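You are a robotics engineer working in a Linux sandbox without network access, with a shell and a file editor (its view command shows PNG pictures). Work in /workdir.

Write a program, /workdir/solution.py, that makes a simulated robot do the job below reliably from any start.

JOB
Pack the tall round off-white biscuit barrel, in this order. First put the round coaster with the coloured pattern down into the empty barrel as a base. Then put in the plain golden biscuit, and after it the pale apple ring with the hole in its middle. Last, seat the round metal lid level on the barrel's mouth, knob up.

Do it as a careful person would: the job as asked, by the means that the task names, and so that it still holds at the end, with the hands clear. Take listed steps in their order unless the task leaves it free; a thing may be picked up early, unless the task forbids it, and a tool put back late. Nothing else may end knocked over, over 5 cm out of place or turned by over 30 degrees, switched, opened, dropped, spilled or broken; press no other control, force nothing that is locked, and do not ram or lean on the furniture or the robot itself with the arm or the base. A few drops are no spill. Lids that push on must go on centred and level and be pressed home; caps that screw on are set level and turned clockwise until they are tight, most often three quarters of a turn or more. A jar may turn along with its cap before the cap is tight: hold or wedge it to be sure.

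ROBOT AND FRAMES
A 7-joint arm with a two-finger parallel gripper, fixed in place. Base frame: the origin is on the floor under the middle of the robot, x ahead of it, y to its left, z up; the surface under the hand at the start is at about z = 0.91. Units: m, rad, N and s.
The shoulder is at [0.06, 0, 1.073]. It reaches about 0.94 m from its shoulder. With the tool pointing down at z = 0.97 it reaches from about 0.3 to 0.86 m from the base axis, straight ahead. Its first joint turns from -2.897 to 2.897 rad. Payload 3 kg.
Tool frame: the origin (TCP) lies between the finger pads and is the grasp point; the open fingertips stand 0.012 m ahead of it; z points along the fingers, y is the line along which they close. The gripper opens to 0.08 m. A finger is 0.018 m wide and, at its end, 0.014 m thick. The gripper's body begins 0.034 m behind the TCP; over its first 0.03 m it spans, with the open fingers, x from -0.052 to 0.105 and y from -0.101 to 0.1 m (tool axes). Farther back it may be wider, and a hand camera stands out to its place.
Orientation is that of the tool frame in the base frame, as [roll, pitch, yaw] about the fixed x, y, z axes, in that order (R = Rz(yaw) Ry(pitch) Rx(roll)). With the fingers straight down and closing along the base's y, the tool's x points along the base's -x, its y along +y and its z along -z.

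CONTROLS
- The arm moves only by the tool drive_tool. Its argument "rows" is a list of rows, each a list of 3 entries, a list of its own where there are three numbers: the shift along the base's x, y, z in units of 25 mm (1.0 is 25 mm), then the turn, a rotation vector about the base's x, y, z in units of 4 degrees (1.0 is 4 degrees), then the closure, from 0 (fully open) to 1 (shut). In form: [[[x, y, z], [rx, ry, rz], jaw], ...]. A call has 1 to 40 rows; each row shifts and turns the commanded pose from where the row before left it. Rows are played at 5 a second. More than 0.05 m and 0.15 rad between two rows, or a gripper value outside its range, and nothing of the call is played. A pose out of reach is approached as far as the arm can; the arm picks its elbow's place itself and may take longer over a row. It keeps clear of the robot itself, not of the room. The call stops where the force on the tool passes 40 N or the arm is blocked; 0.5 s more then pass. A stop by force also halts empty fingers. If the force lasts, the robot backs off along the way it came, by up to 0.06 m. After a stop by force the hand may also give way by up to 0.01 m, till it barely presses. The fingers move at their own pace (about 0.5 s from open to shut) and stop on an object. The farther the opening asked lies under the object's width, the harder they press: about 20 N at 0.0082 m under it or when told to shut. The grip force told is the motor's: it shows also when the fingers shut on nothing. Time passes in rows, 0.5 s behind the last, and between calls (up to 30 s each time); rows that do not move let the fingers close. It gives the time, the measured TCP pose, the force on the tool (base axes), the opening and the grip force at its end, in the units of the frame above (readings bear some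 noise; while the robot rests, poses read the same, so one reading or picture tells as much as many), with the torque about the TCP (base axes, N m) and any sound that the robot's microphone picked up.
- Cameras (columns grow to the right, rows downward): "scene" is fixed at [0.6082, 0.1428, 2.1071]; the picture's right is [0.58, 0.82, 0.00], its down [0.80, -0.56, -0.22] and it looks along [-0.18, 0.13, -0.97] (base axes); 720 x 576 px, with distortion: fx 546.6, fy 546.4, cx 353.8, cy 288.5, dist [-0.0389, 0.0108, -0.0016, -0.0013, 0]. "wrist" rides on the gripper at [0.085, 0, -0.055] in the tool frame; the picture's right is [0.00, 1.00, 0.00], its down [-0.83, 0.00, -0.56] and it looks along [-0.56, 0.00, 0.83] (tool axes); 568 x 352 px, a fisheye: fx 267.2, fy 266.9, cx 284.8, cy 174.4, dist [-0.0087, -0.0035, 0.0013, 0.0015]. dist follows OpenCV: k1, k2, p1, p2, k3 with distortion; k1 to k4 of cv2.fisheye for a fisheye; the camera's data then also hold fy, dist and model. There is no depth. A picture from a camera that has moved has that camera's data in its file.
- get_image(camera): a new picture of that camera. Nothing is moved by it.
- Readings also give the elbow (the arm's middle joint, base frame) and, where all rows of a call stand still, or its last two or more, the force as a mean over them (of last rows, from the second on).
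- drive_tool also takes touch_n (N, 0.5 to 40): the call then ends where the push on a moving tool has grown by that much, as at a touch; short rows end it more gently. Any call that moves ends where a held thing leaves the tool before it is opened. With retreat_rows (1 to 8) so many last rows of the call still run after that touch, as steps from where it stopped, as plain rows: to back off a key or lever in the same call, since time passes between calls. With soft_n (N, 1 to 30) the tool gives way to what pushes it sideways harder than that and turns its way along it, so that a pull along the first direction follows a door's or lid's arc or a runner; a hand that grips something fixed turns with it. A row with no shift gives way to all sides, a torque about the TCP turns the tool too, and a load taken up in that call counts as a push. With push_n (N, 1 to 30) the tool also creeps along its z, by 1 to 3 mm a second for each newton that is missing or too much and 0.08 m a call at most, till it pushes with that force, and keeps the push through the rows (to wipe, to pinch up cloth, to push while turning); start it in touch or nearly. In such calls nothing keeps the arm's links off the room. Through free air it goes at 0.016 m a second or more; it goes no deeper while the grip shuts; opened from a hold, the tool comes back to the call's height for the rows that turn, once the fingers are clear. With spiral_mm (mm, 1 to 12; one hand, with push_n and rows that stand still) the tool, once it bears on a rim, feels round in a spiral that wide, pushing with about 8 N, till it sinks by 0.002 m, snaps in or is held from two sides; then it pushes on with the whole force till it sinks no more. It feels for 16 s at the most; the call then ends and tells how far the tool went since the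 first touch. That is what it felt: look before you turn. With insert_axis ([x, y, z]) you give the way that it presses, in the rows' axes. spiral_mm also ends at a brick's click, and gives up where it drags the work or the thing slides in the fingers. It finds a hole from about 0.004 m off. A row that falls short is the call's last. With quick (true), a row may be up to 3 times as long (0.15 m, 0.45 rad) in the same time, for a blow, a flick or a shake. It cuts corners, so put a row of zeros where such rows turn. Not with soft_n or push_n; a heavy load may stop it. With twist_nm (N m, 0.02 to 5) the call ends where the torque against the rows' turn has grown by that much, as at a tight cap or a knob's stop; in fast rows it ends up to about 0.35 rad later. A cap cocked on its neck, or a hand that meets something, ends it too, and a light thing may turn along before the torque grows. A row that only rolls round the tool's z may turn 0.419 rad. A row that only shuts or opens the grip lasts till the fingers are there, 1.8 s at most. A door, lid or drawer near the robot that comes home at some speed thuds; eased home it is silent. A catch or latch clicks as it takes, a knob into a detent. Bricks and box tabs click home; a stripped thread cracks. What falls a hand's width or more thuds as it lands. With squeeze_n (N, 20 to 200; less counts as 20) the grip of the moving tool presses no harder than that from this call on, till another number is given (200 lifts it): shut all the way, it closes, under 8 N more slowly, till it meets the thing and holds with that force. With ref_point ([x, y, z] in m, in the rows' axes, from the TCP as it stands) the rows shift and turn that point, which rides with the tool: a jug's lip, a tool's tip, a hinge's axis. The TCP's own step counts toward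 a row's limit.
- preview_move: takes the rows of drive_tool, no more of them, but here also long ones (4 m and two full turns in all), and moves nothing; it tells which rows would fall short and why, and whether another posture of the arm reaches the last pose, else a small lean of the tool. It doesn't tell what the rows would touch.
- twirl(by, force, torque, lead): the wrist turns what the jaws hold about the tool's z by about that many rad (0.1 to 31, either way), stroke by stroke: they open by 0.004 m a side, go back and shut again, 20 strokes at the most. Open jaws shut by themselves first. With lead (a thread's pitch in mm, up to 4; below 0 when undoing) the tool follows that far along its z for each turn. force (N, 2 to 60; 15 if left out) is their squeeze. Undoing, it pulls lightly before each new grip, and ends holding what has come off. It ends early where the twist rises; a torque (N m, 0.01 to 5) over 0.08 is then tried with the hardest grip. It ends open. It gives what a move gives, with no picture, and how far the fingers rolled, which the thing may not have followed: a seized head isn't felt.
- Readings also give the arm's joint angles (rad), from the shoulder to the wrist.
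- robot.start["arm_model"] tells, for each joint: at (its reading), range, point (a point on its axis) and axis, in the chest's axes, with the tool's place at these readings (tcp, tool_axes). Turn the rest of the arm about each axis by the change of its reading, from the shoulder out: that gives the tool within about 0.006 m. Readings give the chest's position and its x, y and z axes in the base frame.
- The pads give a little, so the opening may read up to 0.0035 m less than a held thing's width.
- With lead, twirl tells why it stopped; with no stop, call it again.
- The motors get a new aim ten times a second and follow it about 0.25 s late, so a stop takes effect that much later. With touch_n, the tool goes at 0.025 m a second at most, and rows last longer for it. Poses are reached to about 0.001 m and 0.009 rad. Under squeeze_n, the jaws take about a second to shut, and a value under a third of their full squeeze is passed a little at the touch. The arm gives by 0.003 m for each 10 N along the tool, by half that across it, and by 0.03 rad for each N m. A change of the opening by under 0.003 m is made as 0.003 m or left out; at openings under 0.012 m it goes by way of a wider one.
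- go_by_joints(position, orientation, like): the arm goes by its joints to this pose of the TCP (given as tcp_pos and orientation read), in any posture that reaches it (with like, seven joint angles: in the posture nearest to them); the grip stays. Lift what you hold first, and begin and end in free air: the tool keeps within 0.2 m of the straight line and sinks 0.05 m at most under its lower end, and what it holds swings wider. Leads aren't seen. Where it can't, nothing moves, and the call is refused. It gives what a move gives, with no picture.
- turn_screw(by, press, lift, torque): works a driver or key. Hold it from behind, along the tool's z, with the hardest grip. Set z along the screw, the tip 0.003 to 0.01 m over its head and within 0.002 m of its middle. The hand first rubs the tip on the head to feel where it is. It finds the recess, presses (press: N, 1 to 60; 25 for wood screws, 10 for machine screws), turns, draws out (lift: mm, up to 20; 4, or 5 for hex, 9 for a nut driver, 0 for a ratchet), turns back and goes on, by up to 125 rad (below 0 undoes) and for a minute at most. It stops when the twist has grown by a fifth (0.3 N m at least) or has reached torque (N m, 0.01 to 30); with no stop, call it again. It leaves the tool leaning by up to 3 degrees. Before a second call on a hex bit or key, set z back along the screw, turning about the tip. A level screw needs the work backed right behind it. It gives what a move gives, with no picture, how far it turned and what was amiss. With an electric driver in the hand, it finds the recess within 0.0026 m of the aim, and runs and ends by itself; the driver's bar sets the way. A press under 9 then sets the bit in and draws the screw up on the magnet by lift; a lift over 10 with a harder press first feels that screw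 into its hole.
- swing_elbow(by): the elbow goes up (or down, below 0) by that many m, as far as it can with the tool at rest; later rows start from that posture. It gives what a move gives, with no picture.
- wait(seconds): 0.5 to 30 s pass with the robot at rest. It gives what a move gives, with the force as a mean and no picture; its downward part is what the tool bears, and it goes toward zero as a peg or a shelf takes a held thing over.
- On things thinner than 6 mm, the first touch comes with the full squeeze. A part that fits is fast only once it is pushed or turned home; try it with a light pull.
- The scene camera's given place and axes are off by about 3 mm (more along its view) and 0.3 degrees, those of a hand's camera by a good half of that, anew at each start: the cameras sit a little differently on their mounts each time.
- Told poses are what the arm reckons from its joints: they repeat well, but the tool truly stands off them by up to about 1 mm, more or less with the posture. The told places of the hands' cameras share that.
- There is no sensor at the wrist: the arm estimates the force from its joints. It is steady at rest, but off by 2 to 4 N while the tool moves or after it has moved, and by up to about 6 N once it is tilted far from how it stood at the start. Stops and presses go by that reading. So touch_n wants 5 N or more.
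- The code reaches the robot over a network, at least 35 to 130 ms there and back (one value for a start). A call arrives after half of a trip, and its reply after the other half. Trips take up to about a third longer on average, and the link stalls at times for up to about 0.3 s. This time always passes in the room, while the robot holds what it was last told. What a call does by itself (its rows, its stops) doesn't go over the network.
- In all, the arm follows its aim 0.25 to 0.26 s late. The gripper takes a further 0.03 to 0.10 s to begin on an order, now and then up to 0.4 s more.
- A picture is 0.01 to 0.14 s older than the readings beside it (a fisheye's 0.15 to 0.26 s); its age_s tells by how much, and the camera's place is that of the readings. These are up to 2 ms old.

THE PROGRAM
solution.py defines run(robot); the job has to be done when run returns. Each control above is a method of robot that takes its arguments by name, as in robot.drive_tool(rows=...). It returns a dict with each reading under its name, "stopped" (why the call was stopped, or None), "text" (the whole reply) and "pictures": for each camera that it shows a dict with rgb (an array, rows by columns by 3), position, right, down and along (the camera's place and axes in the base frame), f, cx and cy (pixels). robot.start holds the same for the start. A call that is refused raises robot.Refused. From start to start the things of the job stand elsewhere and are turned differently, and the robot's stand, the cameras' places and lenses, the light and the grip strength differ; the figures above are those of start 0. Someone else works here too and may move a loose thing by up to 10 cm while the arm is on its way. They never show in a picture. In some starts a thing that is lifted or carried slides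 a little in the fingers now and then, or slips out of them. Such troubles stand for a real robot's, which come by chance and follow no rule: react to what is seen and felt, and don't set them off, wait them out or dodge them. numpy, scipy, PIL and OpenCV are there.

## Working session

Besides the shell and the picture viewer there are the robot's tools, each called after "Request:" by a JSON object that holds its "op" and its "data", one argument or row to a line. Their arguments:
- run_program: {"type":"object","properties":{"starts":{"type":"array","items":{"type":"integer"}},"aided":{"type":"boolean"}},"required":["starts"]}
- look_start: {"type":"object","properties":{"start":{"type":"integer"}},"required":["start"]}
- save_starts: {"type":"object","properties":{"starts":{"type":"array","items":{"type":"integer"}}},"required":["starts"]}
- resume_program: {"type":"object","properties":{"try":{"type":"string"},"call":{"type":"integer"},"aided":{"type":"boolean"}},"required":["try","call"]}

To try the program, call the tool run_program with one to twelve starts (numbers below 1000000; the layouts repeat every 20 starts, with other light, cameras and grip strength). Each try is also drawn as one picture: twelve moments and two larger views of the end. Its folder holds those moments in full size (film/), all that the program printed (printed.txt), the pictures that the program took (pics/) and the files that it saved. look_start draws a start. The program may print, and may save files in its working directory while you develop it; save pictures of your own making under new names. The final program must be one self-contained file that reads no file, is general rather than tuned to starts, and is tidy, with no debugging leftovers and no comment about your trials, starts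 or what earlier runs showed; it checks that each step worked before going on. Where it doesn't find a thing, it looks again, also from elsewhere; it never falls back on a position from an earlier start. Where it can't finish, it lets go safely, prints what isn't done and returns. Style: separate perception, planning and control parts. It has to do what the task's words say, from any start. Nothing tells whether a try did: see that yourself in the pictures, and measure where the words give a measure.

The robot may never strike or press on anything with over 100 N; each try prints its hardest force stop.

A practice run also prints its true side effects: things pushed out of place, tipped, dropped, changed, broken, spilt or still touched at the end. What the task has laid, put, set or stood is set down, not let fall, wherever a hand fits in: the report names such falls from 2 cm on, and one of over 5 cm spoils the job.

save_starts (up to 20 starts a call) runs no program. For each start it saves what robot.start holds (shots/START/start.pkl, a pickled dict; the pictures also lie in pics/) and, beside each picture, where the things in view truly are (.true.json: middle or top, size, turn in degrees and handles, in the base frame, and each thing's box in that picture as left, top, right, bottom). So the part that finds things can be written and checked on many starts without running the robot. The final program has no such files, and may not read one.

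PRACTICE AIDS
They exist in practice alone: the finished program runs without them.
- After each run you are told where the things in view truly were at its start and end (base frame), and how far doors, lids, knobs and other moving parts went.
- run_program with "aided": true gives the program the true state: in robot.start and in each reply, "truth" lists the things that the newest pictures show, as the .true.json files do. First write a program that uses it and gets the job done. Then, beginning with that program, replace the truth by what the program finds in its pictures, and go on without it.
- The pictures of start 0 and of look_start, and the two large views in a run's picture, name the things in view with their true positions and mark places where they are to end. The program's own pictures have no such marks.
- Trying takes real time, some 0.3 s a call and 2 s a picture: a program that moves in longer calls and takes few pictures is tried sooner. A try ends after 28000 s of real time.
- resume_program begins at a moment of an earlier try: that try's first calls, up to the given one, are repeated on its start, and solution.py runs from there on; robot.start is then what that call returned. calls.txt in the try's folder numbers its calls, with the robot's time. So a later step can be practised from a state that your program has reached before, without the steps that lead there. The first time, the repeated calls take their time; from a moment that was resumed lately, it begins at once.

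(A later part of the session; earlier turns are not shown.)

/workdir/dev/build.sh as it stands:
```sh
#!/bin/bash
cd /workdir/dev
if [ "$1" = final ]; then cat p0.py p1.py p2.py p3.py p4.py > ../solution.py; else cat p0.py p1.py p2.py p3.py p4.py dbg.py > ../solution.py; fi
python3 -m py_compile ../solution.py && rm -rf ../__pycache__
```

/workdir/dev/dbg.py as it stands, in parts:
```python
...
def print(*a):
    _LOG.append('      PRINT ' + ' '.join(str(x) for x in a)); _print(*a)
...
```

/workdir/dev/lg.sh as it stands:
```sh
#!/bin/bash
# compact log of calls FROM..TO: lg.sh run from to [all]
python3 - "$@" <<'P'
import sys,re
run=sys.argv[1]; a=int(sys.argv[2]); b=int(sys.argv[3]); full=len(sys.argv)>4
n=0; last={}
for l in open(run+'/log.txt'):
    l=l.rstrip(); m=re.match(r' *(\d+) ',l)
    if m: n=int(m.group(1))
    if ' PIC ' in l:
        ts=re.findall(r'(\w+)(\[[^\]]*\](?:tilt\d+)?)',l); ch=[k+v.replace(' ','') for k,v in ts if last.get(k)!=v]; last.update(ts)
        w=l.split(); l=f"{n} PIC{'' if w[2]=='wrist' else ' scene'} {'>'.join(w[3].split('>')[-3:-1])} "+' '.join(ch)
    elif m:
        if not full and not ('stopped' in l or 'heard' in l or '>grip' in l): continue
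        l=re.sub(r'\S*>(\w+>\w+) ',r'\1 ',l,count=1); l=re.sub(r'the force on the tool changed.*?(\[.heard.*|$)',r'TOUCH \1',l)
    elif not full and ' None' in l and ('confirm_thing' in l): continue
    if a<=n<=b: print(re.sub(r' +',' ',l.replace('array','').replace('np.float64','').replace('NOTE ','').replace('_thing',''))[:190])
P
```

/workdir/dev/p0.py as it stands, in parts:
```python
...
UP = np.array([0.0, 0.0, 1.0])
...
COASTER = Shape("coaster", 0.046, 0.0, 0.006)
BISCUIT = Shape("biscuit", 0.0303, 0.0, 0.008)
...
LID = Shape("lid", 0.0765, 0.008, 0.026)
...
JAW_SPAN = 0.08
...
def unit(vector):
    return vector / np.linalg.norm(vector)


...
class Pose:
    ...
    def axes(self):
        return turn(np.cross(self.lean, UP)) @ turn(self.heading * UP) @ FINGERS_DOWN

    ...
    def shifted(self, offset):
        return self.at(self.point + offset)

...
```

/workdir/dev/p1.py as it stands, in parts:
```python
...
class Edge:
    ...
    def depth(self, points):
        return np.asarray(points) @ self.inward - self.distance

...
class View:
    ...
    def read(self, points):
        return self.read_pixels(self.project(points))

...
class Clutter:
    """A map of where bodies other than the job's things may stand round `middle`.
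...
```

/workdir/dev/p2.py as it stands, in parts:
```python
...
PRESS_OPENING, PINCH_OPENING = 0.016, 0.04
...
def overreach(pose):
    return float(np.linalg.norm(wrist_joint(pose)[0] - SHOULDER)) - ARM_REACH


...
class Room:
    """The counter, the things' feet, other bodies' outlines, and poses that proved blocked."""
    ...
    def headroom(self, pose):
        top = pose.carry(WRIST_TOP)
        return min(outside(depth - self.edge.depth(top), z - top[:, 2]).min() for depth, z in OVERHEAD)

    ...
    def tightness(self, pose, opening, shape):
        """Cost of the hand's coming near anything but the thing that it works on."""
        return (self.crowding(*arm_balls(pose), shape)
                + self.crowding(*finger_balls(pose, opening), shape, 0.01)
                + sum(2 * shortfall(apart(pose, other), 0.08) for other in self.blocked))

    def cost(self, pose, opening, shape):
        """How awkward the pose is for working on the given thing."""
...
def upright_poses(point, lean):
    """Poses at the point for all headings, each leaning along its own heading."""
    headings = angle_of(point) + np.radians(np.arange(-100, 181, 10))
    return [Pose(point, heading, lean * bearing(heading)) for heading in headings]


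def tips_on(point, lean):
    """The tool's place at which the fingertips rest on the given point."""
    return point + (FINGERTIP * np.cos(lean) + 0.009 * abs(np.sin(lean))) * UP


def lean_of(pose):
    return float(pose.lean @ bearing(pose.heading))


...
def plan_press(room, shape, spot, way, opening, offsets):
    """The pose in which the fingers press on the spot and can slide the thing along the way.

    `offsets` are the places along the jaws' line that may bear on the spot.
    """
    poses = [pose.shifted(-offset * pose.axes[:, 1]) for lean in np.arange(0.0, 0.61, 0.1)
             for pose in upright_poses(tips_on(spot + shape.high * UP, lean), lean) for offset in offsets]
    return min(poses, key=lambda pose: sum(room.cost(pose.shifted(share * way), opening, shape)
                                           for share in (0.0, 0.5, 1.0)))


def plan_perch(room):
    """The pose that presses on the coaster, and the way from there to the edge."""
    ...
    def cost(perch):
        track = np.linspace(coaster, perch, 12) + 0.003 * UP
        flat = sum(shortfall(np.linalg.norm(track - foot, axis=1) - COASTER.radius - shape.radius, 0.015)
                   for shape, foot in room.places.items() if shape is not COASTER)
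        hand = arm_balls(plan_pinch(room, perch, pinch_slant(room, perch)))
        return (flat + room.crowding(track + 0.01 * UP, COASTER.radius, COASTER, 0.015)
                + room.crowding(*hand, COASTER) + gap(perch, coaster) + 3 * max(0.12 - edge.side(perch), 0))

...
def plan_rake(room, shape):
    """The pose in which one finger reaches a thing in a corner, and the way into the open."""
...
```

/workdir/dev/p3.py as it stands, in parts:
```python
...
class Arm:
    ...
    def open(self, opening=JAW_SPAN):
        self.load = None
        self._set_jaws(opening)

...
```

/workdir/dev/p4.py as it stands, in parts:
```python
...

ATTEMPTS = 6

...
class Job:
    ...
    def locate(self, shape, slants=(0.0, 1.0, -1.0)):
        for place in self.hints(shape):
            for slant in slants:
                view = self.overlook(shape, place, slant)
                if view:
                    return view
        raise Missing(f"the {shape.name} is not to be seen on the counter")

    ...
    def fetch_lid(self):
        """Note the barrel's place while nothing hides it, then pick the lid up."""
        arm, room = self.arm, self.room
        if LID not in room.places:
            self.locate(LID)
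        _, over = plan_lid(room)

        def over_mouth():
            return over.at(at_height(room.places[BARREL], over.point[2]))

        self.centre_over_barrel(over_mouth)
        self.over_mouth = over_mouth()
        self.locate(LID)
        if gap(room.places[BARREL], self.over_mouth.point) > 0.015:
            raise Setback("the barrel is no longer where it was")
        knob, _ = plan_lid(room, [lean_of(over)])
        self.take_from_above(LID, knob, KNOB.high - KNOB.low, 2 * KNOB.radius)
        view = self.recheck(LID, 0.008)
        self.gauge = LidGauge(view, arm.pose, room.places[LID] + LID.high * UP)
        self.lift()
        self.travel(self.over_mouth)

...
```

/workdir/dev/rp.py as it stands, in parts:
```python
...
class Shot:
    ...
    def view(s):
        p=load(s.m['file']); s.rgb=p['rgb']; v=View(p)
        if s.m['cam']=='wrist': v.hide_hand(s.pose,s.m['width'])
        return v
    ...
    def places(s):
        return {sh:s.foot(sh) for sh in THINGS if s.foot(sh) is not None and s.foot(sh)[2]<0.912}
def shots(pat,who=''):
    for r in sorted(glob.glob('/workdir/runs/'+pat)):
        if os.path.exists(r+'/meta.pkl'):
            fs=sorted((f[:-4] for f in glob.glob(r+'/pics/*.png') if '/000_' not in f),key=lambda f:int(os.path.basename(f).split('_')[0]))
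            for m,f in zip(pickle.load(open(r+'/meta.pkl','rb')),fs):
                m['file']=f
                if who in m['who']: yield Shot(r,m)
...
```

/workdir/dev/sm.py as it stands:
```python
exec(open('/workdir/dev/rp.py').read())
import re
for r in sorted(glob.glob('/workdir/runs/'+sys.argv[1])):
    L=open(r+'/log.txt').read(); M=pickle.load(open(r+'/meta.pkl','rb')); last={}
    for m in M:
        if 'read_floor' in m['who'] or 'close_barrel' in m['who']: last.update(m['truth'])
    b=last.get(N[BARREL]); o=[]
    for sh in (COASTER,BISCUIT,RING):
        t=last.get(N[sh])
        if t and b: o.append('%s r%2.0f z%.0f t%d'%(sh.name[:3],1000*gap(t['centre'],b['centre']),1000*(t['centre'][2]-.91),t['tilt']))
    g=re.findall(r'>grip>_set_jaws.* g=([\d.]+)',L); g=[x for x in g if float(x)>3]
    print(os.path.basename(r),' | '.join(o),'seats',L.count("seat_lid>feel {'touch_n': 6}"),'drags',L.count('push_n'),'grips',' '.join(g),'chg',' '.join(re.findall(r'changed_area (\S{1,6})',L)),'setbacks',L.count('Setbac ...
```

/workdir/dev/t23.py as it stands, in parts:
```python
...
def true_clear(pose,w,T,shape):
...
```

View /tmp/m.png

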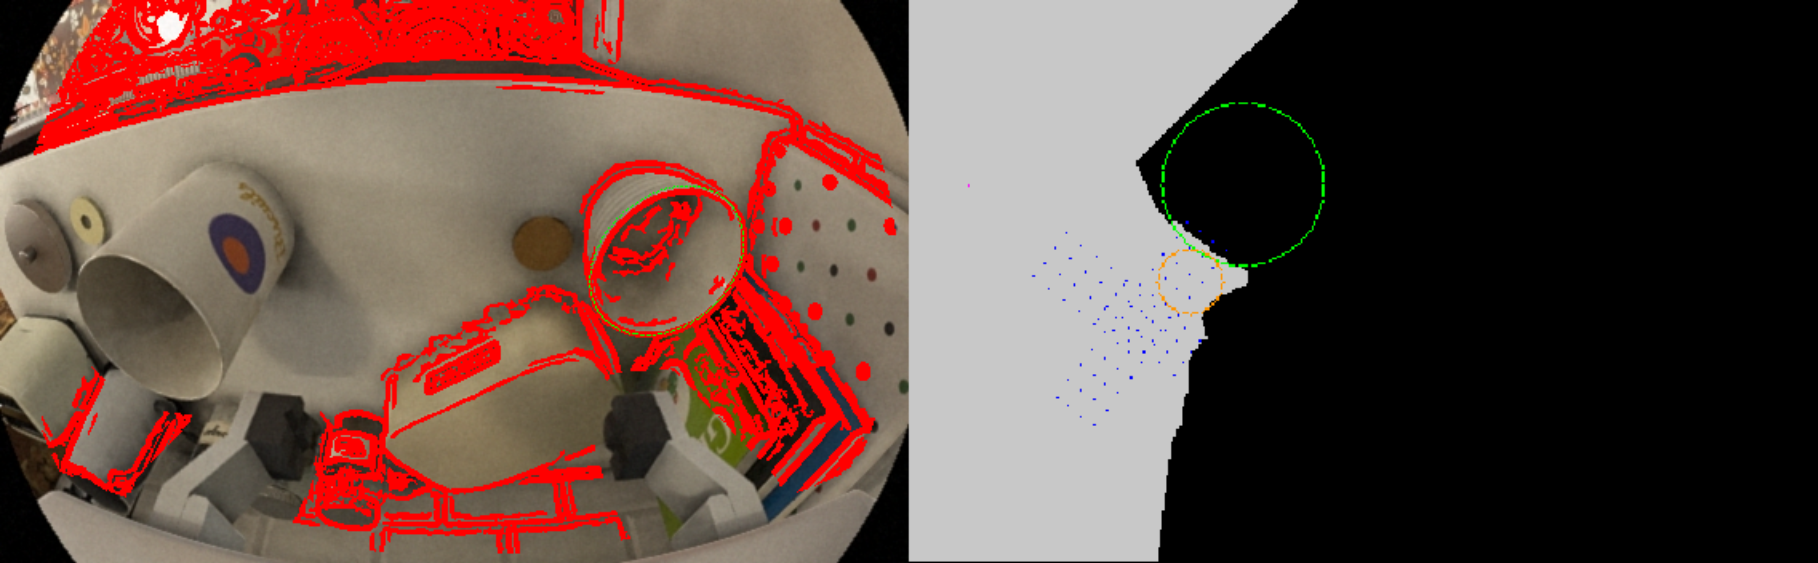

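```bash
cd /workdir/dev && cat > t29.py <<'E'
exec(open('t23.py').read().split('for pat in')[0])
for s in shots('019_start17','fetch_flat>locate>overlook'):
    if s.n not in (55,71): continue
    P=s.places(); sh=BISCUIT; v=s.view()
    room=Room(s.edge); room.places=P; room.clutter=c=Clutter(v,s.edge,P[sh],P)
    p,way=plan_rake(room,sh); foot=P[sh]
    spot, finger = foot + (sh.radius - 0.013) * unit(way), JAW_SPAN / 2 + 0.007
    R=[]
    for lean in np.arange(-.6,.81,.1):
        for q in upright_poses(tips_on(spot+sh.high*UP,lean),lean):
            for off in (-finger,0,finger):
                p=q.shifted(-off*q.axes[:,1]); w=.08 if off else 0.0
                R.append((room.tightness(p,w,sh),room.cost(p,w,sh),np.degrees(p.heading-s.edge.angle),lean,off,room.headroom(p),overreach(p),true_clear(p,w,s.truth,sh),sum(room.cost(p.shifted(k*way),w,sh) for k in (0,.5,1))))
    for key in (0,1,8):
        print('by',key)
        for r in sorted(R,key=lambda r:r[key])[:5]: print('tight %.2f cost %.2f h%.0f l%.1f off %.3f head %.3f reach %.3f true %s sum %.2f'%r)
E
python3 t29.py
```

```text
by 0
tight 1.17 cost 11.66 h78 l0.8 off -0.047 head 0.295 reach -0.101 true  22 bowl sum 32.64
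tight 1.30 cost 7.84 h78 l0.7 off -0.047 head 0.279 reach -0.094 true  22 bowl sum 20.93
tight 1.43 cost 7.93 h38 l0.7 off 0.047 head 0.293 reach -0.082 true  -0 bowl sum 21.11
tight 1.51 cost 5.00 h38 l0.6 off 0.047 head 0.270 reach -0.072 true  -3 bowl sum 12.05
tight 1.58 cost 12.03 h38 l0.8 off 0.047 head 0.318 reach -0.090 true   3 bowl sum 33.29
by 1
tight 2.91 cost 3.41 h38 l0.4 off 0.047 head 0.228 reach -0.044 true -10 bowl sum 4.74
tight 3.35 cost 3.60 h8 l-0.0 off 0.047 head 0.193 reach 0.007 true -16 bowl sum 4.21
tight 3.10 cost 3.63 h78 l0.4 off -0.047 head 0.239 reach -0.064 true   1 bowl sum 4.72
tight 3.62 cost 3.66 h8 l0.1 off 0.047 head 0.201 reach -0.012 true -16 bowl sum 4.41
tight 3.41 cost 3.68 h28 l0.3 off 0.047 head 0.219 reach -0.036 true -16 bowl sum 4.78
by 8
tight 3.35 cost 3.60 h8 l-0.0 off 0.047 head 0.193 reach 0.007 true -16 bowl sum 4.21
tight 3.62 cost 3.66 h8 l0.1 off 0.047 head 0.201 reach -0.012 true -16 bowl sum 4.41
tight 3.65 cost 3.77 h18 l0.2 off 0.047 head 0.210 reach -0.025 true -17 bowl sum 4.55
tight 3.91 cost 3.94 h18 l0.1 off 0.047 head 0.197 reach -0.006 true -17 bowl sum 4.57
tight 3.67 cost 3.79 h28 l0.2 off 0.047 head 0.204 reach -0.018 true -18 bowl sum 4.62
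by 0
tight 1.50 cost 11.96 h38 l0.8 off 0.047 head 0.318 reach -0.090 true   3 bowl sum 33.22
tight 1.59 cost 5.07 h38 l0.6 off 0.047 head 0.270 reach -0.072 true  -3 bowl sum 12.14
tight 1.67 cost 8.21 h78 l0.7 off -0.047 head 0.279 reach -0.094 true  22 bowl sum 21.30
tight 1.67 cost 12.15 h68 l0.8 off -0.047 head 0.313 reach -0.108 true  12 bowl sum 33.10
tight 1.87 cost 3.33 h38 l0.5 off 0.047 head 0.248 reach -0.059 true  -7 bowl sum 6.51
by 1
tight 2.37 cost 2.87 h38 l0.4 off 0.047 head 0.228 reach -0.044 true -10 bowl sum 4.30
tight 2.58 cost 3.11 h78 l0.4 off -0.047 head 0.239 reach -0.064 true   1 bowl sum 4.38
tight 2.76 cost 3.26 h28 l0.4 off 0.047 head 0.238 reach -0.053 true -14 bowl sum 4.80
tight 3.02 cost 3.29 h28 l0.3 off 0.047 head 0.219 reach -0.036 true -16 bowl sum 4.47
tight 1.87 cost 3.33 h38 l0.5 off 0.047 head 0.248 reach -0.059 true  -7 bowl sum 6.51
by 8
tight 3.59 cost 3.62 h18 l0.1 off 0.047 head 0.197 reach -0.006 true -17 bowl sum 4.22
tight 3.36 cost 3.49 h18 l0.2 off 0.047 head 0.210 reach -0.025 true -17 bowl sum 4.27
tight 2.37 cost 2.87 h38 l0.4 off 0.047 head 0.228 reach -0.044 true -10 bowl sum 4.30
tight 3.36 cost 3.48 h28 l0.2 off 0.047 head 0.204 reach -0.018 true -18 bowl sum 4.36
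tight 2.58 cost 3.11 h78 l0.4 off -0.047 head 0.239 reach -0.064 true   1 bowl sum 4.38
```

```bash
cd /workdir/dev && cat > t30.py <<'E'
exec(open('t23.py').read().split('for pat in')[0])
import builtins
def pp(room, shape, spot, way, opening, offsets, f):
    poses = [pose.shifted(-offset * pose.axes[:, 1]) for lean in np.arange(0.0, 0.61, 0.1)
             for pose in upright_poses(tips_on(spot + shape.high * UP, lean), lean) for offset in offsets]
    return min(poses, key=lambda pose: f(room.cost(pose.shifted(share * way), opening, shape) for share in (0.0, 0.5, 1.0)))
for pat in ('019*','020*'):
  for s in shots(pat,'perch_coaster>locate>overlook'):
    P=s.places()
    if COASTER not in P or s.edge.depth(P[COASTER])<.02: continue
    v=s.view(); room=Room(s.edge); room.places=P; room.clutter=Clutter(v,s.edge,P[COASTER],P)
    p,way=plan_perch(room); o=s.tag+' d%.2f way %.2f'%(s.edge.depth(P[COASTER]),np.linalg.norm(way))
    for f in (sum,max):
        p=pp(room,COASTER,P[COASTER]+.016*s.edge.inward,way,PRESS_OPENING,[0.],f)
        o+=' | h%.0f l%.1f true %s'%(np.degrees(p.heading-s.edge.angle),lean_of(p),min((true_clear(p.shifted(k*way),.016,s.truth,COASTER) for k in np.linspace(0,1,7)),key=lambda t:int(t.split()[0])))
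    print(o)
E
python3 t30.py
```

```text
019_start10#7 d0.07 way 0.07 | h8 l0.0 true  31 barrel | h8 l0.0 true  31 barrel
019_start13#5 d0.07 way 0.05 | h20 l0.0 true  31 barrel | h20 l0.0 true  31 barrel
019_start14#7 d0.06 way 0.05 | h18 l0.0 true  40 barrel | h18 l0.0 true  40 barrel
019_start15#7 d0.14 way 0.13 | h20 l0.0 true  57 barrel | h20 l0.0 true  57 barrel
019_start17#7 d0.12 way 0.11 | h-81 l0.0 true  44 barrel | h-81 l0.0 true  44 barrel
019_start18#5 d0.07 way 0.06 | h63 l0.0 true  26 barrel | h63 l0.0 true  26 barrel
019_start8#7 d0.05 way 0.05 | h6 l0.0 true  39 barrel | h6 l0.0 true  39 barrel
019_start8#17 d0.09 way 0.14 | h-2 l0.0 true  22 barrel | h-2 l0.0 true  22 barrel
019_start9#7 d0.13 way 0.12 | h61 l0.0 true  29 barrel | h61 l0.0 true  29 barrel
020_start0#7 d0.08 way 0.06 | h-2 l0.0 true  24 barrel | h-2 l0.0 true  24 barrel
020_start1#9 d0.12 way 0.11 | h18 l0.0 true  67 barrel | h18 l0.0 true  67 barrel
020_start11#5 d0.09 way 0.07 | h-37 l0.0 true  22 barrel | h-47 l0.0 true  38 barrel
020_start11#15 d0.09 way 0.07 | h-37 l0.0 true  22 barrel | h-47 l0.0 true  38 barrel
020_start12#14 d0.07 way 0.05 | h22 l0.0 true  73 barrel | h22 l0.0 true  73 barrel
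020_start16#7 d0.04 way 0.03 | h19 l0.0 true  51 barrel | h19 l0.0 true  51 barrel
020_start19#7 d0.09 way 0.07 | h44 l0.0 true  19 barrel | h-46 l0.0 true  29 barrel
020_start2#7 d0.06 way 0.04 | h16 l0.0 true  49 barrel | h16 l0.0 true  49 barrel
020_start3#5 d0.07 way 0.06 | h-24 l0.0 true  26 barrel | h-24 l0.0 true  26 barrel
020_start5#5 d0.07 way 0.06 | h16 l0.0 true  28 barrel | h16 l0.0 true  28 barrel
020_start6#5 d0.09 way 0.08 | h12 l0.0 true  43 barrel | h12 l0.0 true  43 barrel
```

```bash
cd /workdir/dev && python3 - <<'E'
def sub(f,a,b):
    s=open(f).read(); assert s.count(a)==1,(f,a,s.count(a)); open(f,'w').write(s.replace(a,b))
sub('p2.py','key=lambda pose: sum(room.cost(pose.shifted(share * way), opening, shape)','key=lambda pose: max(room.cost(pose.shifted(share * way), opening, shape)')
sub('p4.py','ATTEMPTS = 6','ATTEMPTS = 8')
sub('p4.py','''        if LID not in room.places:
            self.locate(LID)
        _, over''','''        self.locate(LID)
        _, over''')
E
cd .. ; grep -H "Setback" runs/*/printed.txt | sed 's/printed.txt://' | awk -F'Setback:' '{print $2}' | sort | uniq -c | sort -rn; grep -l slipped runs/*/printed.txt; bash dev/build.sh
```

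```text
     16  the coaster is no longer where it was.
     10  the lid is no longer where it was.
     10  the arm was stopped on its way.
      9  the biscuit is not to be seen on the counter.
      6  the barrel is not to be seen on the counter.
      3  the jaws did not get hold of the biscuit.
      3  the hand met something on its way down.
      2  the biscuit slipped out of the fingers.
      2  the biscuit is no longer where it was.
      2  the arm stopped in row 11: the force on the tool changed by as much as was asked; the commanded pose now lies on the row's line, as far along as the tool got.
      2  the apple ring slipped out of the fingers.
      1  the lid slipped out of the fingers.
      1  the lid is not where it should be.
      1  the jaws closed to 7 mm on the biscuit.
      1  the jaws closed to 49 mm on the biscuit.
      1  the coaster slipped out of the fingers.
      1  the coaster met something at the barrel's mouth.
      1  the barrel is no longer where it was.
      1  the apple ring is no longer where it was.
runs/014_start15/printed.txt
runs/014_start7/printed.txt
runs/015_start15/printed.txt
runs/019_start14/printed.txt
runs/020_start5/printed.txt
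```

Request:
{"op": "run_program", "data": {
  "starts": [16,17,4,12,0,7,8,14],
  "aided": true
}}

```text
start 16: the program ran to its end; ended at 218 s after 137 calls; force stops 0; side effects: none; picture: runs/028_start16/film.png
truly, at the start (base frame, m): coaster middle [0.262, 0.54, 0.913], turned -131.0 degrees; biscuit barrel middle [0.476, 0.452, 1.0], turned 73.0 degrees; biscuit middle [0.247, 0.698, 0.914], turned -159.0 degrees; apple ring middle [0.528, 0.274, 0.914], turned -3.0 degrees; biscuit barrel lid middle [0.735, 0.198, 0.934], turned 106.0 degrees
truly, at the end (base frame, m): biscuit barrel middle [0.535, 0.456, 1.0], turned 73.0 degrees; biscuit barrel lid middle [0.536, 0.456, 1.106], turned 132.0 degrees
truly, parts that move: kettle lid turns from 0 (shut) to 82 (open) degrees: -0 at the start, -0 to -0 on the way, -0 at the end; top alcove drawer slides from 0 (shut) to 400 (open) mm: 0 at the start, 0 to 0 on the way, 0 at the end; kettle switch turns from 0 (shut) to 14 (open) degrees: 0 at the start, 0 to 0 on the way, 0 at the end; corner cupboard door turns from 0 (shut) to 82 (open) degrees: 0 at the start, 0 to 0 on the way, 0 at the end; toaster lever slides from 0 (shut) to 70 (open) mm: -0 at the start, -0 to -0 on the way, -0 at the end; middle alcove drawer slides from 0 (shut) to 400 (open) mm: 0 at the start, 0 to 0 on the way, 0 at the end
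The barrel is packed and closed.

start 17: the program ran to its end; ended at 232 s after 132 calls; force stops 0; side effects: coaster on the floor; coaster was dropped, not set down; picture: runs/028_start17/film.png
truly, at the start (base frame, m): coaster middle [0.331, 0.679, 0.913], turned -125.0 degrees; biscuit barrel middle [0.451, 0.555, 1.0], turned -115.0 degrees; biscuit middle [0.244, 0.75, 0.914], turned -66.0 degrees; apple ring middle [0.596, 0.371, 0.914], turned -57.0 degrees; biscuit barrel lid middle [0.715, 0.288, 0.934], turned -39.0 degrees
truly, at the end (base frame, m): coaster middle [0.195, 0.568, 0.003], turned 64.0 degrees; biscuit barrel middle [0.451, 0.555, 1.0], turned -115.0 degrees; biscuit middle [0.244, 0.75, 0.914], turned -66.0 degrees; apple ring middle [0.596, 0.371, 0.914], turned -57.0 degrees; biscuit barrel lid middle [0.715, 0.288, 0.934], turned -39.0 degrees
truly, parts that move: kettle lid turns from 0 (shut) to 82 (open) degrees: -0 at the start, -0 to -0 on the way, -0 at the end; corner cupboard door turns from 0 (shut) to 82 (open) degrees: 0 at the start, 0 to 0 on the way, 0 at the end
Setback: the coaster is no longer where it was.
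Setback: the coaster is no longer where it was.
Setback: the coaster slipped out of the fingers.
Setback: the coaster is not to be seen on the counter.
Setback: the coaster is not to be seen on the counter.
Setback: the coaster is not to be seen on the counter.
Setback: the coaster is not to be seen on the counter.
Setback: the coaster is not to be seen on the counter.
Not done: put the coaster into the barrel; put in the biscuit; put in the apple ring; seat the lid.

start 4: the program ran to its end; ended at 231 s after 135 calls; force stops 0; side effects: none; picture: runs/028_start4/film.png
truly, at the start (base frame, m): coaster middle [0.542, 0.135, 0.913], turned -40.0 degrees; biscuit barrel middle [0.657, -0.095, 1.0], turned 12.0 degrees; biscuit middle [0.611, 0.267, 0.914], turned 136.0 degrees; apple ring middle [0.699, -0.231, 0.914], turned 88.0 degrees; biscuit barrel lid middle [0.55, -0.51, 0.934], turned 97.0 degrees
truly, at the end (base frame, m): biscuit barrel middle [0.657, -0.095, 1.0], turned 12.0 degrees; biscuit barrel lid middle [0.657, -0.096, 1.106], turned 131.0 degrees
truly, parts that move: kettle lid turns from 0 (shut) to 82 (open) degrees: -0 at the start, -0 to -0 on the way, -0 at the end; kettle switch turns from 0 (shut) to 14 (open) degrees: 0 at the start, 0 to 0 on the way, 0 at the end; corner cupboard door turns from 0 (shut) to 82 (open) degrees: 0 at the start, 0 to 0 on the way, 0 at the end; top alcove drawer slides from 0 (shut) to 400 (open) mm: 0 at the start, 0 to 0 on the way, 0 at the end; toaster lever slides from 0 (shut) to 70 (open) mm: -0 at the start, -0 to -0 on the way, -0 at the end; middle alcove drawer slides from 0 (shut) to 400 (open) mm: 0 at the start, 0 to 0 on the way, 0 at the end
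Setback: the biscuit slipped out of the fingers.
The barrel is packed and closed.

start 12: the program ran to its end; ended at 217 s after 137 calls; force stops 0; side effects: none; picture: runs/028_start12/film.png
truly, at the start (base frame, m): coaster middle [0.247, 0.596, 0.913], turned 61.0 degrees; biscuit barrel middle [0.41, 0.485, 1.0], turned -121.0 degrees; biscuit middle [0.169, 0.684, 0.914], turned 24.0 degrees; apple ring middle [0.622, 0.43, 0.914], turned -115.0 degrees; biscuit barrel lid middle [0.667, 0.242, 0.934], turned 6.0 degrees
truly, at the end (base frame, m): biscuit barrel middle [0.41, 0.484, 1.0], turned -120.0 degrees; biscuit barrel lid middle [0.41, 0.484, 1.106], turned 37.0 degrees
truly, parts that move: kettle lid turns from 0 (shut) to 82 (open) degrees: -0 at the start, -0 to -0 on the way, -0 at the end; corner cupboard door turns from 0 (shut) to 82 (open) degrees: 0 at the start, 0 to 0 on the way, 0 at the end; top alcove drawer slides from 0 (shut) to 400 (open) mm: 0 at the start, 0 to 0 on the way, 0 at the end; toaster lever slides from 0 (shut) to 70 (open) mm: -0 at the start, -0 to -0 on the way, -0 at the end; kettle switch turns from 0 (shut) to 14 (open) degrees: 0 at the start, 0 to 0 on the way, 0 at the end
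The barrel is packed and closed.

start 0: the program ran to its end; ended at 221 s after 131 calls; force stops 0; side effects: none; picture: runs/028_start0/film.png
truly, at the start (base frame, m): coaster middle [0.263, 0.52, 0.913], turned 60.0 degrees; biscuit barrel middle [0.468, 0.468, 1.0], turned 36.0 degrees; biscuit middle [0.236, 0.652, 0.914], turned -120.0 degrees; apple ring middle [0.556, 0.173, 0.914], turned 19.0 degrees; biscuit barrel lid middle [0.728, 0.1, 0.934], turned 45.0 degrees
truly, at the end (base frame, m): biscuit barrel middle [0.432, 0.416, 1.0], turned 36.0 degrees; biscuit barrel lid middle [0.432, 0.416, 1.106], turned 81.0 degrees
truly, parts that move: kettle lid turns from 0 (shut) to 82 (open) degrees: -0 at the start, -0 to -0 on the way, -0 at the end; kettle switch turns from 0 (shut) to 14 (open) degrees: 0 at the start, 0 to 0 on the way, 0 at the end; corner cupboard door turns from 0 (shut) to 82 (open) degrees: 0 at the start, 0 to 0 on the way, 0 at the end; top alcove drawer slides from 0 (shut) to 400 (open) mm: 0 at the start, 0 to 0 on the way, 0 at the end; toaster lever slides from 0 (shut) to 70 (open) mm: -0 at the start, -0 to -0 on the way, -0 at the end; middle alcove drawer slides from 0 (shut) to 400 (open) mm: 0 at the start, 0 to 0 on the way, 0 at the end
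The barrel is packed and closed.

start 7: the program ran to its end; ended at 219 s after 139 calls; force stops 0; side effects: none; picture: runs/028_start7/film.png
truly, at the start (base frame, m): coaster middle [0.359, 0.521, 0.913], turned -144.0 degrees; biscuit barrel middle [0.616, 0.373, 1.0], turned -42.0 degrees; biscuit middle [0.286, 0.592, 0.914], turned -49.0 degrees; apple ring middle [0.441, 0.437, 0.914], turned -35.0 degrees; biscuit barrel lid middle [0.9, 0.095, 0.934], turned 104.0 degrees
truly, at the end (base frame, m): biscuit barrel middle [0.616, 0.373, 1.0], turned -42.0 degrees; biscuit barrel lid middle [0.616, 0.373, 1.106], turned 149.0 degrees
truly, parts that move: kettle lid turns from 0 (shut) to 82 (open) degrees: -0 at the start, -0 to -0 on the way, -0 at the end; top alcove drawer slides from 0 (shut) to 400 (open) mm: 0 at the start, 0 to 0 on the way, 0 at the end; kettle switch turns from 0 (shut) to 14 (open) degrees: 0 at the start, 0 to 0 on the way, 0 at the end; corner cupboard door turns from 0 (shut) to 82 (open) degrees: 0 at the start, 0 to 0 on the way, 0 at the end; toaster lever slides from 0 (shut) to 70 (open) mm: -0 at the start, -0 to -0 on the way, -0 at the end
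The barrel is packed and closed.

start 8: the program ran to its end; ended at 250 s after 166 calls; force stops 0; side effects: none; picture: runs/028_start8/film.png
truly, at the start (base frame, m): coaster middle [0.371, 0.45, 0.913], turned 111.0 degrees; biscuit barrel middle [0.498, 0.58, 1.0], turned 149.0 degrees; biscuit middle [0.292, 0.542, 0.914], turned -107.0 degrees; apple ring middle [0.534, 0.363, 0.914], turned 69.0 degrees; biscuit barrel lid middle [0.718, 0.192, 0.934], turned -50.0 degrees
truly, at the end (base frame, m): biscuit barrel middle [0.497, 0.58, 1.0], turned 148.0 degrees; biscuit barrel lid middle [0.497, 0.58, 1.106], turned -13.0 degrees
truly, parts that move: kettle lid turns from 0 (shut) to 82 (open) degrees: -0 at the start, -0 to -0 on the way, -0 at the end; kettle switch turns from 0 (shut) to 14 (open) degrees: 0 at the start, 0 to 0 on the way, 0 at the end; top alcove drawer slides from 0 (shut) to 400 (open) mm: 0 at the start, 0 to 0 on the way, 0 at the end; toaster lever slides from 0 (shut) to 70 (open) mm: -0 at the start, -0 to -0 on the way, -0 at the end; middle alcove drawer slides from 0 (shut) to 400 (open) mm: 0 at the start, 0 to 0 on the way, 0 at the end
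Setback: the apple ring slipped out of the fingers.
The barrel is packed and closed.

start 14: the program ran to its end; ended at 216 s after 131 calls; force stops 0; side effects: none; picture: runs/028_start14/film.png
truly, at the start (base frame, m): coaster middle [0.593, 0.195, 0.913], turned 28.0 degrees; biscuit barrel middle [0.745, -0.029, 1.0], turned -117.0 degrees; biscuit middle [0.591, 0.027, 0.914], turned 165.0 degrees; apple ring middle [0.604, -0.226, 0.914], turned -12.0 degrees; biscuit barrel lid middle [0.659, -0.532, 0.934], turned 47.0 degrees
truly, at the end (base frame, m): biscuit barrel middle [0.746, -0.03, 1.0], turned -117.0 degrees; biscuit barrel lid middle [0.745, -0.029, 1.106], turned 96.0 degrees
truly, parts that move: kettle lid turns from 0 (shut) to 82 (open) degrees: -0 at the start, -0 to -0 on the way, -0 at the end; corner cupboard door turns from 0 (shut) to 82 (open) degrees: 0 at the start, 0 to 0 on the way, 0 at the end; kettle switch turns from 0 (shut) to 14 (open) degrees: 0 at the start, 0 to 0 on the way, 0 at the end; top alcove drawer slides from 0 (shut) to 400 (open) mm: 0 at the start, 0 to 0 on the way, 0 at the end; toaster lever slides from 0 (shut) to 70 (open) mm: -0 at the start, -0 to -0 on the way, -0 at the end; middle alcove drawer slides from 0 (shut) to 400 (open) mm: 0 at the start, 0 to 0 on the way, 0 at the end
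The barrel is packed and closed.
```

```bash
cd /workdir && python3 dev/sm.py '028*' 2>&1 | cut -c1-220; bash dev/lg.sh runs/028_start17 1 60 all | head -110
```

```text
028_start0 coa r23 z7 t0 | bis r 2 z14 t0 | app r 1 z22 t0 seats 1 drags 1 grips 20.2 3.9 4.9 19.9 chg 0.0048 0.0037 0.0042 setbacks 0
028_start12 coa r22 z7 t0 | bis r 0 z14 t0 | app r 1 z22 t0 seats 2 drags 1 grips 32.7 9.0 11.4 33.1 chg 0.0047 0.0039 0.0045 setbacks 0
028_start14 coa r21 z7 t0 | bis r 2 z14 t0 | app r 1 z22 t0 seats 1 drags 1 grips 42.3 9.3 10.3 42.5 chg 0.0049 0.0038 0.0042 setbacks 0
028_start16 coa r23 z7 t0 | bis r 2 z14 t0 | app r10 z22 t0 seats 1 drags 1 grips 37.8 7.3 10.3 38.2 chg 0.0049 0.0037 0.0050 setbacks 0
028_start17 coa r173 z3 t0 | bis r284 z4 t0 | app r234 z4 t0 seats 0 drags 1 grips 26.2 chg 0.0 0.0 4e-06 0.0 0.0 setbacks 8
028_start4 coa r23 z7 t0 | bis r11 z14 t180 | app r 1 z22 t0 seats 1 drags 1 grips 23.2 6.3 9.9 22.9 chg 0.0049 0.0040 0.0049 setbacks 1
028_start7 coa r23 z7 t0 | bis r 3 z14 t0 | app r 0 z22 t0 seats 2 drags 1 grips 36.3 10.2 12.7 37.2 chg 0.0050 0.0038 0.0041 setbacks 0
028_start8 coa r22 z7 t0 | bis r 1 z14 t0 | app r 8 z22 t0 seats 6 drags 1 grips 23.0 6.5 6.3 23.4 chg 0.0047 0.0038 0.0050 setbacks 1
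 1 [6] move>stroke p=[0.4254, 0.5937, 1.1305] F=[0.5, -1.2, 0.3] w=0.08 g=0.1
2 PIC read_floor>centre_over_barrel coaster[0.331,0.679,0.913] barrel[0.451,0.555,1.0] biscuit[0.244,0.75,0.914] ring[0.596,0.371,0.914] lid[0.715,0.288,0.934]
 confirm barrel [0.4478 0.558 0.91 ]
 3 [7] move>stroke p=[0.419, 0.5861, 1.1291] F=[0.3, 0.6, 0.3] w=0.08 g=0.0
4 PIC read_floor>centre_over_barrel 
 confirm barrel [0.4473 0.5589 0.91 ]
 5 [8] move>stroke p=[0.4142, 0.5774, 1.2292] F=[0.8, -0.5, -1.5] w=0.08 g=0.1
 6 [9] move>stroke p=[0.3335, 0.6287, 1.2315] F=[3.8, -0.3, -0.1] w=0.08 g=0.0
7 PIC locate>overlook 
 confirm lid None
 find lid None
 confirm barrel [0.4491 0.557 0.91 ]
 confirm biscuit [0.2404 0.7553 0.91 ]
 confirm apple ring None
 find apple ring None
 find coaster [0.3283 0.6822 0.91 ]
 fit_edge Edge(angle=(0.7843243624133728), distance=0.5800087777074591)
 plan_perch (Pose(point=([0.3396, 0.6935, 0.928 ]), heading=(-0.6299291538250402), lean=([ 0., -0., 0.])), ([-0.0858, -0.0856, 0. ]))
 8 [16] move>stroke p=[0.3309, 0.6753, 1.13] F=[0.3, -0.8, 0.6] w=0.08 g=0.1
 9 [17] open>_set_jaws p=[0.331, 0.6752, 1.1301] F=[0.4, -0.8, 0.7] w=0.0163 g=0.0
 10 [18] move>stroke p=[0.3321, 0.6756, 1.1302] F=[1.2, -0.9, 0.7] w=0.0163 g=0.2
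 11 [19] move>stroke p=[0.3358, 0.6843, 1.1036] F=[2.3, -1.4, -0.6] w=0.0163 g=0.0
 12 [26] descend>feel {'touch_n': 8} p=[0.3398, 0.6947, 0.9464] F=[1.1, 0.0, 0.6] w=0.0163 g=0.0
13 PIC hover_over>recheck 
 confirm coaster None
 PRINT Setback: the coaster is no longer where it was.
 14 [28] move>stroke p=[0.3364, 0.6847, 1.1041] F=[-0.7, -0.2, -0.9] w=0.0163 g=0.1
 15 [30] move>stroke p=[0.3144, 0.6296, 1.2308] F=[2.2, 0.9, 1.3] w=0.0163 g=0.0
 16 [36] move>stroke p=[0.3251, 0.6241, 1.2306] F=[0.8, -0.4, 2.0] w=0.0163 g=0.1
17 PIC locate>overlook 
 confirm lid None
 find lid None
 confirm barrel None
 find barrel None
 confirm biscuit [0.2415 0.7563 0.91 ]
 confirm apple ring None
 find apple ring None
 find coaster [0.3297 0.6826 0.91 ]
 fit_edge Edge(angle=(0.7800876511369877), distance=0.5800534648495806)
 plan_perch (Pose(point=([0.3411, 0.6938, 0.928 ]), heading=(-0.6314217797192827), lean=([ 0., -0., 0.])), ([-0.0863, -0.0854, 0. ]))
 18 [43] move>stroke p=[0.333, 0.6758, 1.1306] F=[1.0, 2.4, 1.9] w=0.0163 g=0.0
 19 [44] move>stroke p=[0.334, 0.6752, 1.1297] F=[1.6, 1.7, 1.8] w=0.0163 g=0.1
 20 [44] move>stroke p=[0.3369, 0.6838, 1.1058] F=[0.2, 0.6, 2.7] w=0.0163 g=0.1
 21 [52] descend>feel {'touch_n': 8} p=[0.3412, 0.6946, 0.9457] F=[-0.4, -0.6, 1.7] w=0.0163 g=0.0
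22 PIC hover_over>recheck 
 confirm coaster None
 PRINT Setback: the coaster is no longer where it was.
 23 [54] move>stroke p=[0.3364, 0.6849, 1.1047] F=[2.2, -0.9, 0.5] w=0.0163 g=0.0
 24 [55] move>stroke p=[0.3143, 0.6297, 1.2311] F=[1.3, 2.7, 0.7] w=0.0163 g=0.0
 25 [61] move>stroke p=[0.3255, 0.6241, 1.2307] F=[0.6, 1.2, 0.1] w=0.0163 g=0.1
26 PIC locate>overlook 
 confirm lid None
 find lid None
 confirm barrel None
 find barrel None
 confirm biscuit [0.2423 0.7554 0.91 ]
 confirm apple ring None
 find apple ring None
 find coaster [0.3297 0.6821 0.91 ]
 fit_edge Edge(angle=(0.7791644542412195), distance=0.580191897662447)
 plan_perch (Pose(point=([0.3411, 0.6933, 0.928 ]), heading=(-0.6317253111555348), lean=([ 0., -0., 0.])), ([-0.0859, -0.0848, 0. ]))
 27 [68] move>stroke p=[0.3329, 0.6734, 1.1299] F=[1.1, 0.0, 2.8] w=0.0163 g=0.0
 28 [68] move>stroke p=[0.3333, 0.675, 1.1298] F=[2.7, 0.0, 1.6] w=0.0163 g=0.1
 29 [69] move>stroke p=[0.3372, 0.6843, 1.1043] F=[3.0, -0.1, 3.2] w=0.0163 g=0.0
 30 [76] descend>feel {'touch_n': 8} p=[0.3413, 0.6934, 0.9466] F=[1.7, 1.2, 0.7] w=0.0163 g=0.1
31 PIC hover_over>recheck 
 confirm coaster [0.3327 0.6776 0.91 ]
 32 [78] move>stroke p=[0.3444, 0.6893, 0.9357] F=[0.0, 0.6, -0.3] w=0.0163 g=0.1
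 33 [80] touch_down>feel {'touch_n': 5} p=[0.3444, 0.6898, 0.9291] F=[1.4, -0.6, 5.2] w=0.0163 g=0.1 stopped in row 11: TOUCH 
34 PIC touch_down>recheck 
 confirm coaster [0.3327 0.6781 0.91 ]
 35 [84] move>stroke {'push_n': 6} p=[0.2586, 0.6053, 0.9292] F=[1.3, 1.7, 7.6] w=0.0159 g=0.0
 36 [86] move>stroke p=[0.2578, 0.6047, 0.9459] F=[0.0, 0.9, -1.4] w=0.0163 g=0.0
 37 [87] move>stroke p=[0.2576, 0.6044, 1.1049] F=[2.0, 0.3, -2.5] w=0.0163 g=0.0
 38 [88] move>stroke p=[0.2577, 0.6046, 1.2299] F=[0.9, 1.9, 1.9] w=0.0163 g=0.0
 39 [94] move>stroke p=[0.263, 0.5812, 1.2298] F=[1.4, -0.1, 1.5] w=0.0163 g=0.0
40 PIC locate>overlook coaster[0.246,0.595,0.913]
 confirm lid None
 find lid None
 confirm barrel None
 find barrel None
 confirm biscuit [0.2424 0.7554 0.91 ]
 confirm apple ring None
 find apple ring None
 find coaster [0.244 0.5974 0.91 ]
 fit_edge Edge(angle=(0.7797425280490722), distance=0.5788588766973691)
 41 [96] move>stroke p=[0.1596, 0.5722, 1.13] F=[2.0, -0.8, 2.3] w=0.0163 g=0.1
 42 [98] open>_set_jaws p=[0.1595, 0.5723, 1.13] F=[2.1, -0.4, 1.4] w=0.0403 g=0.1
 43 [101] move>stroke p=[0.1584, 0.5719, 1.1306] F=[2.3, -1.8, 1.3] w=0.0403 g=0.1
 44 [103] move>stroke p=[0.161, 0.5716, 0.9758] F=[1.8, -2.2, 1.6] w=0.0403 g=0.0
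 45 [106] move>stroke {'touch_n': 10} p=[0.1597, 0.5722, 0.9175] F=[1.7, -1.5, 1.2] w=0.0403 g=0.0
 46 [108] fetch_coaster>feel {'touch_n': 8} p=[0.2088, 0.5806, 0.9173] F=[2.3, -0.8, 1.1] w=0.0403 g=0.0
 47 [110] grip>_set_jaws {'squeeze_n': 200} p=[0.2088, 0.5806, 0.9172] F=[2.3, -0.8, 1.1] w=0.006 g=26.2
 48 [111] move>stroke p=[0.2087, 0.5802, 0.9466] F=[2.5, -1.5, 3.6] w=0.0078 g=0.3
 49 [113] open>_set_jaws p=[0.2086, 0.5803, 0.9466] F=[2.7, -1.2, 4.0] w=0.0796 g=0.1
 50 [114] open>_set_jaws p=[0.2086, 0.5803, 0.9466] F=[2.6, -1.3, 3.8] w=0.0396 g=0.5
 51 [116] move>stroke p=[0.1594, 0.5717, 0.9467] F=[3.5, -2.6, 0.9] w=0.0396 g=0.4
 52 [118] move>stroke p=[0.1599, 0.5718, 1.1304] F=[3.0, -1.9, 0.0] w=0.0396 g=0.1 ['heard: thud']
 53 [121] move>stroke p=[0.1587, 0.5723, 1.1304] F=[1.4, -0.8, -0.6] w=0.0396 g=0.1
 PRINT Setback: the coaster slipped out of the fingers.
 54 [123] move>stroke p=[0.1591, 0.5723, 1.2694] F=[0.2, -0.6, 0.2] w=0.0396 g=0.1
 55 [125] move>stroke p=[0.3691, 0.3643, 1.27] F=[0.8, 2.3, 2.1] w=0.0396 g=0.1
56 PIC locate>hints coaster[0.195,0.568,0.003]tilt180
 find coaster None
 57 [126] move>stroke p=[0.3688, 0.3644, 1.2705] F=[-0.1, 2.0, 1.7] w=0.0396 g=0.1
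58 PIC scene locate>hints 
 find coaster None
 59 [129] move>stroke p=[0.6147, 0.116, 1.2713] F=[1.2, 1.0, 0.7] w=0.0396 g=0.1
60 PIC locate>hints 
 find coaster None
```

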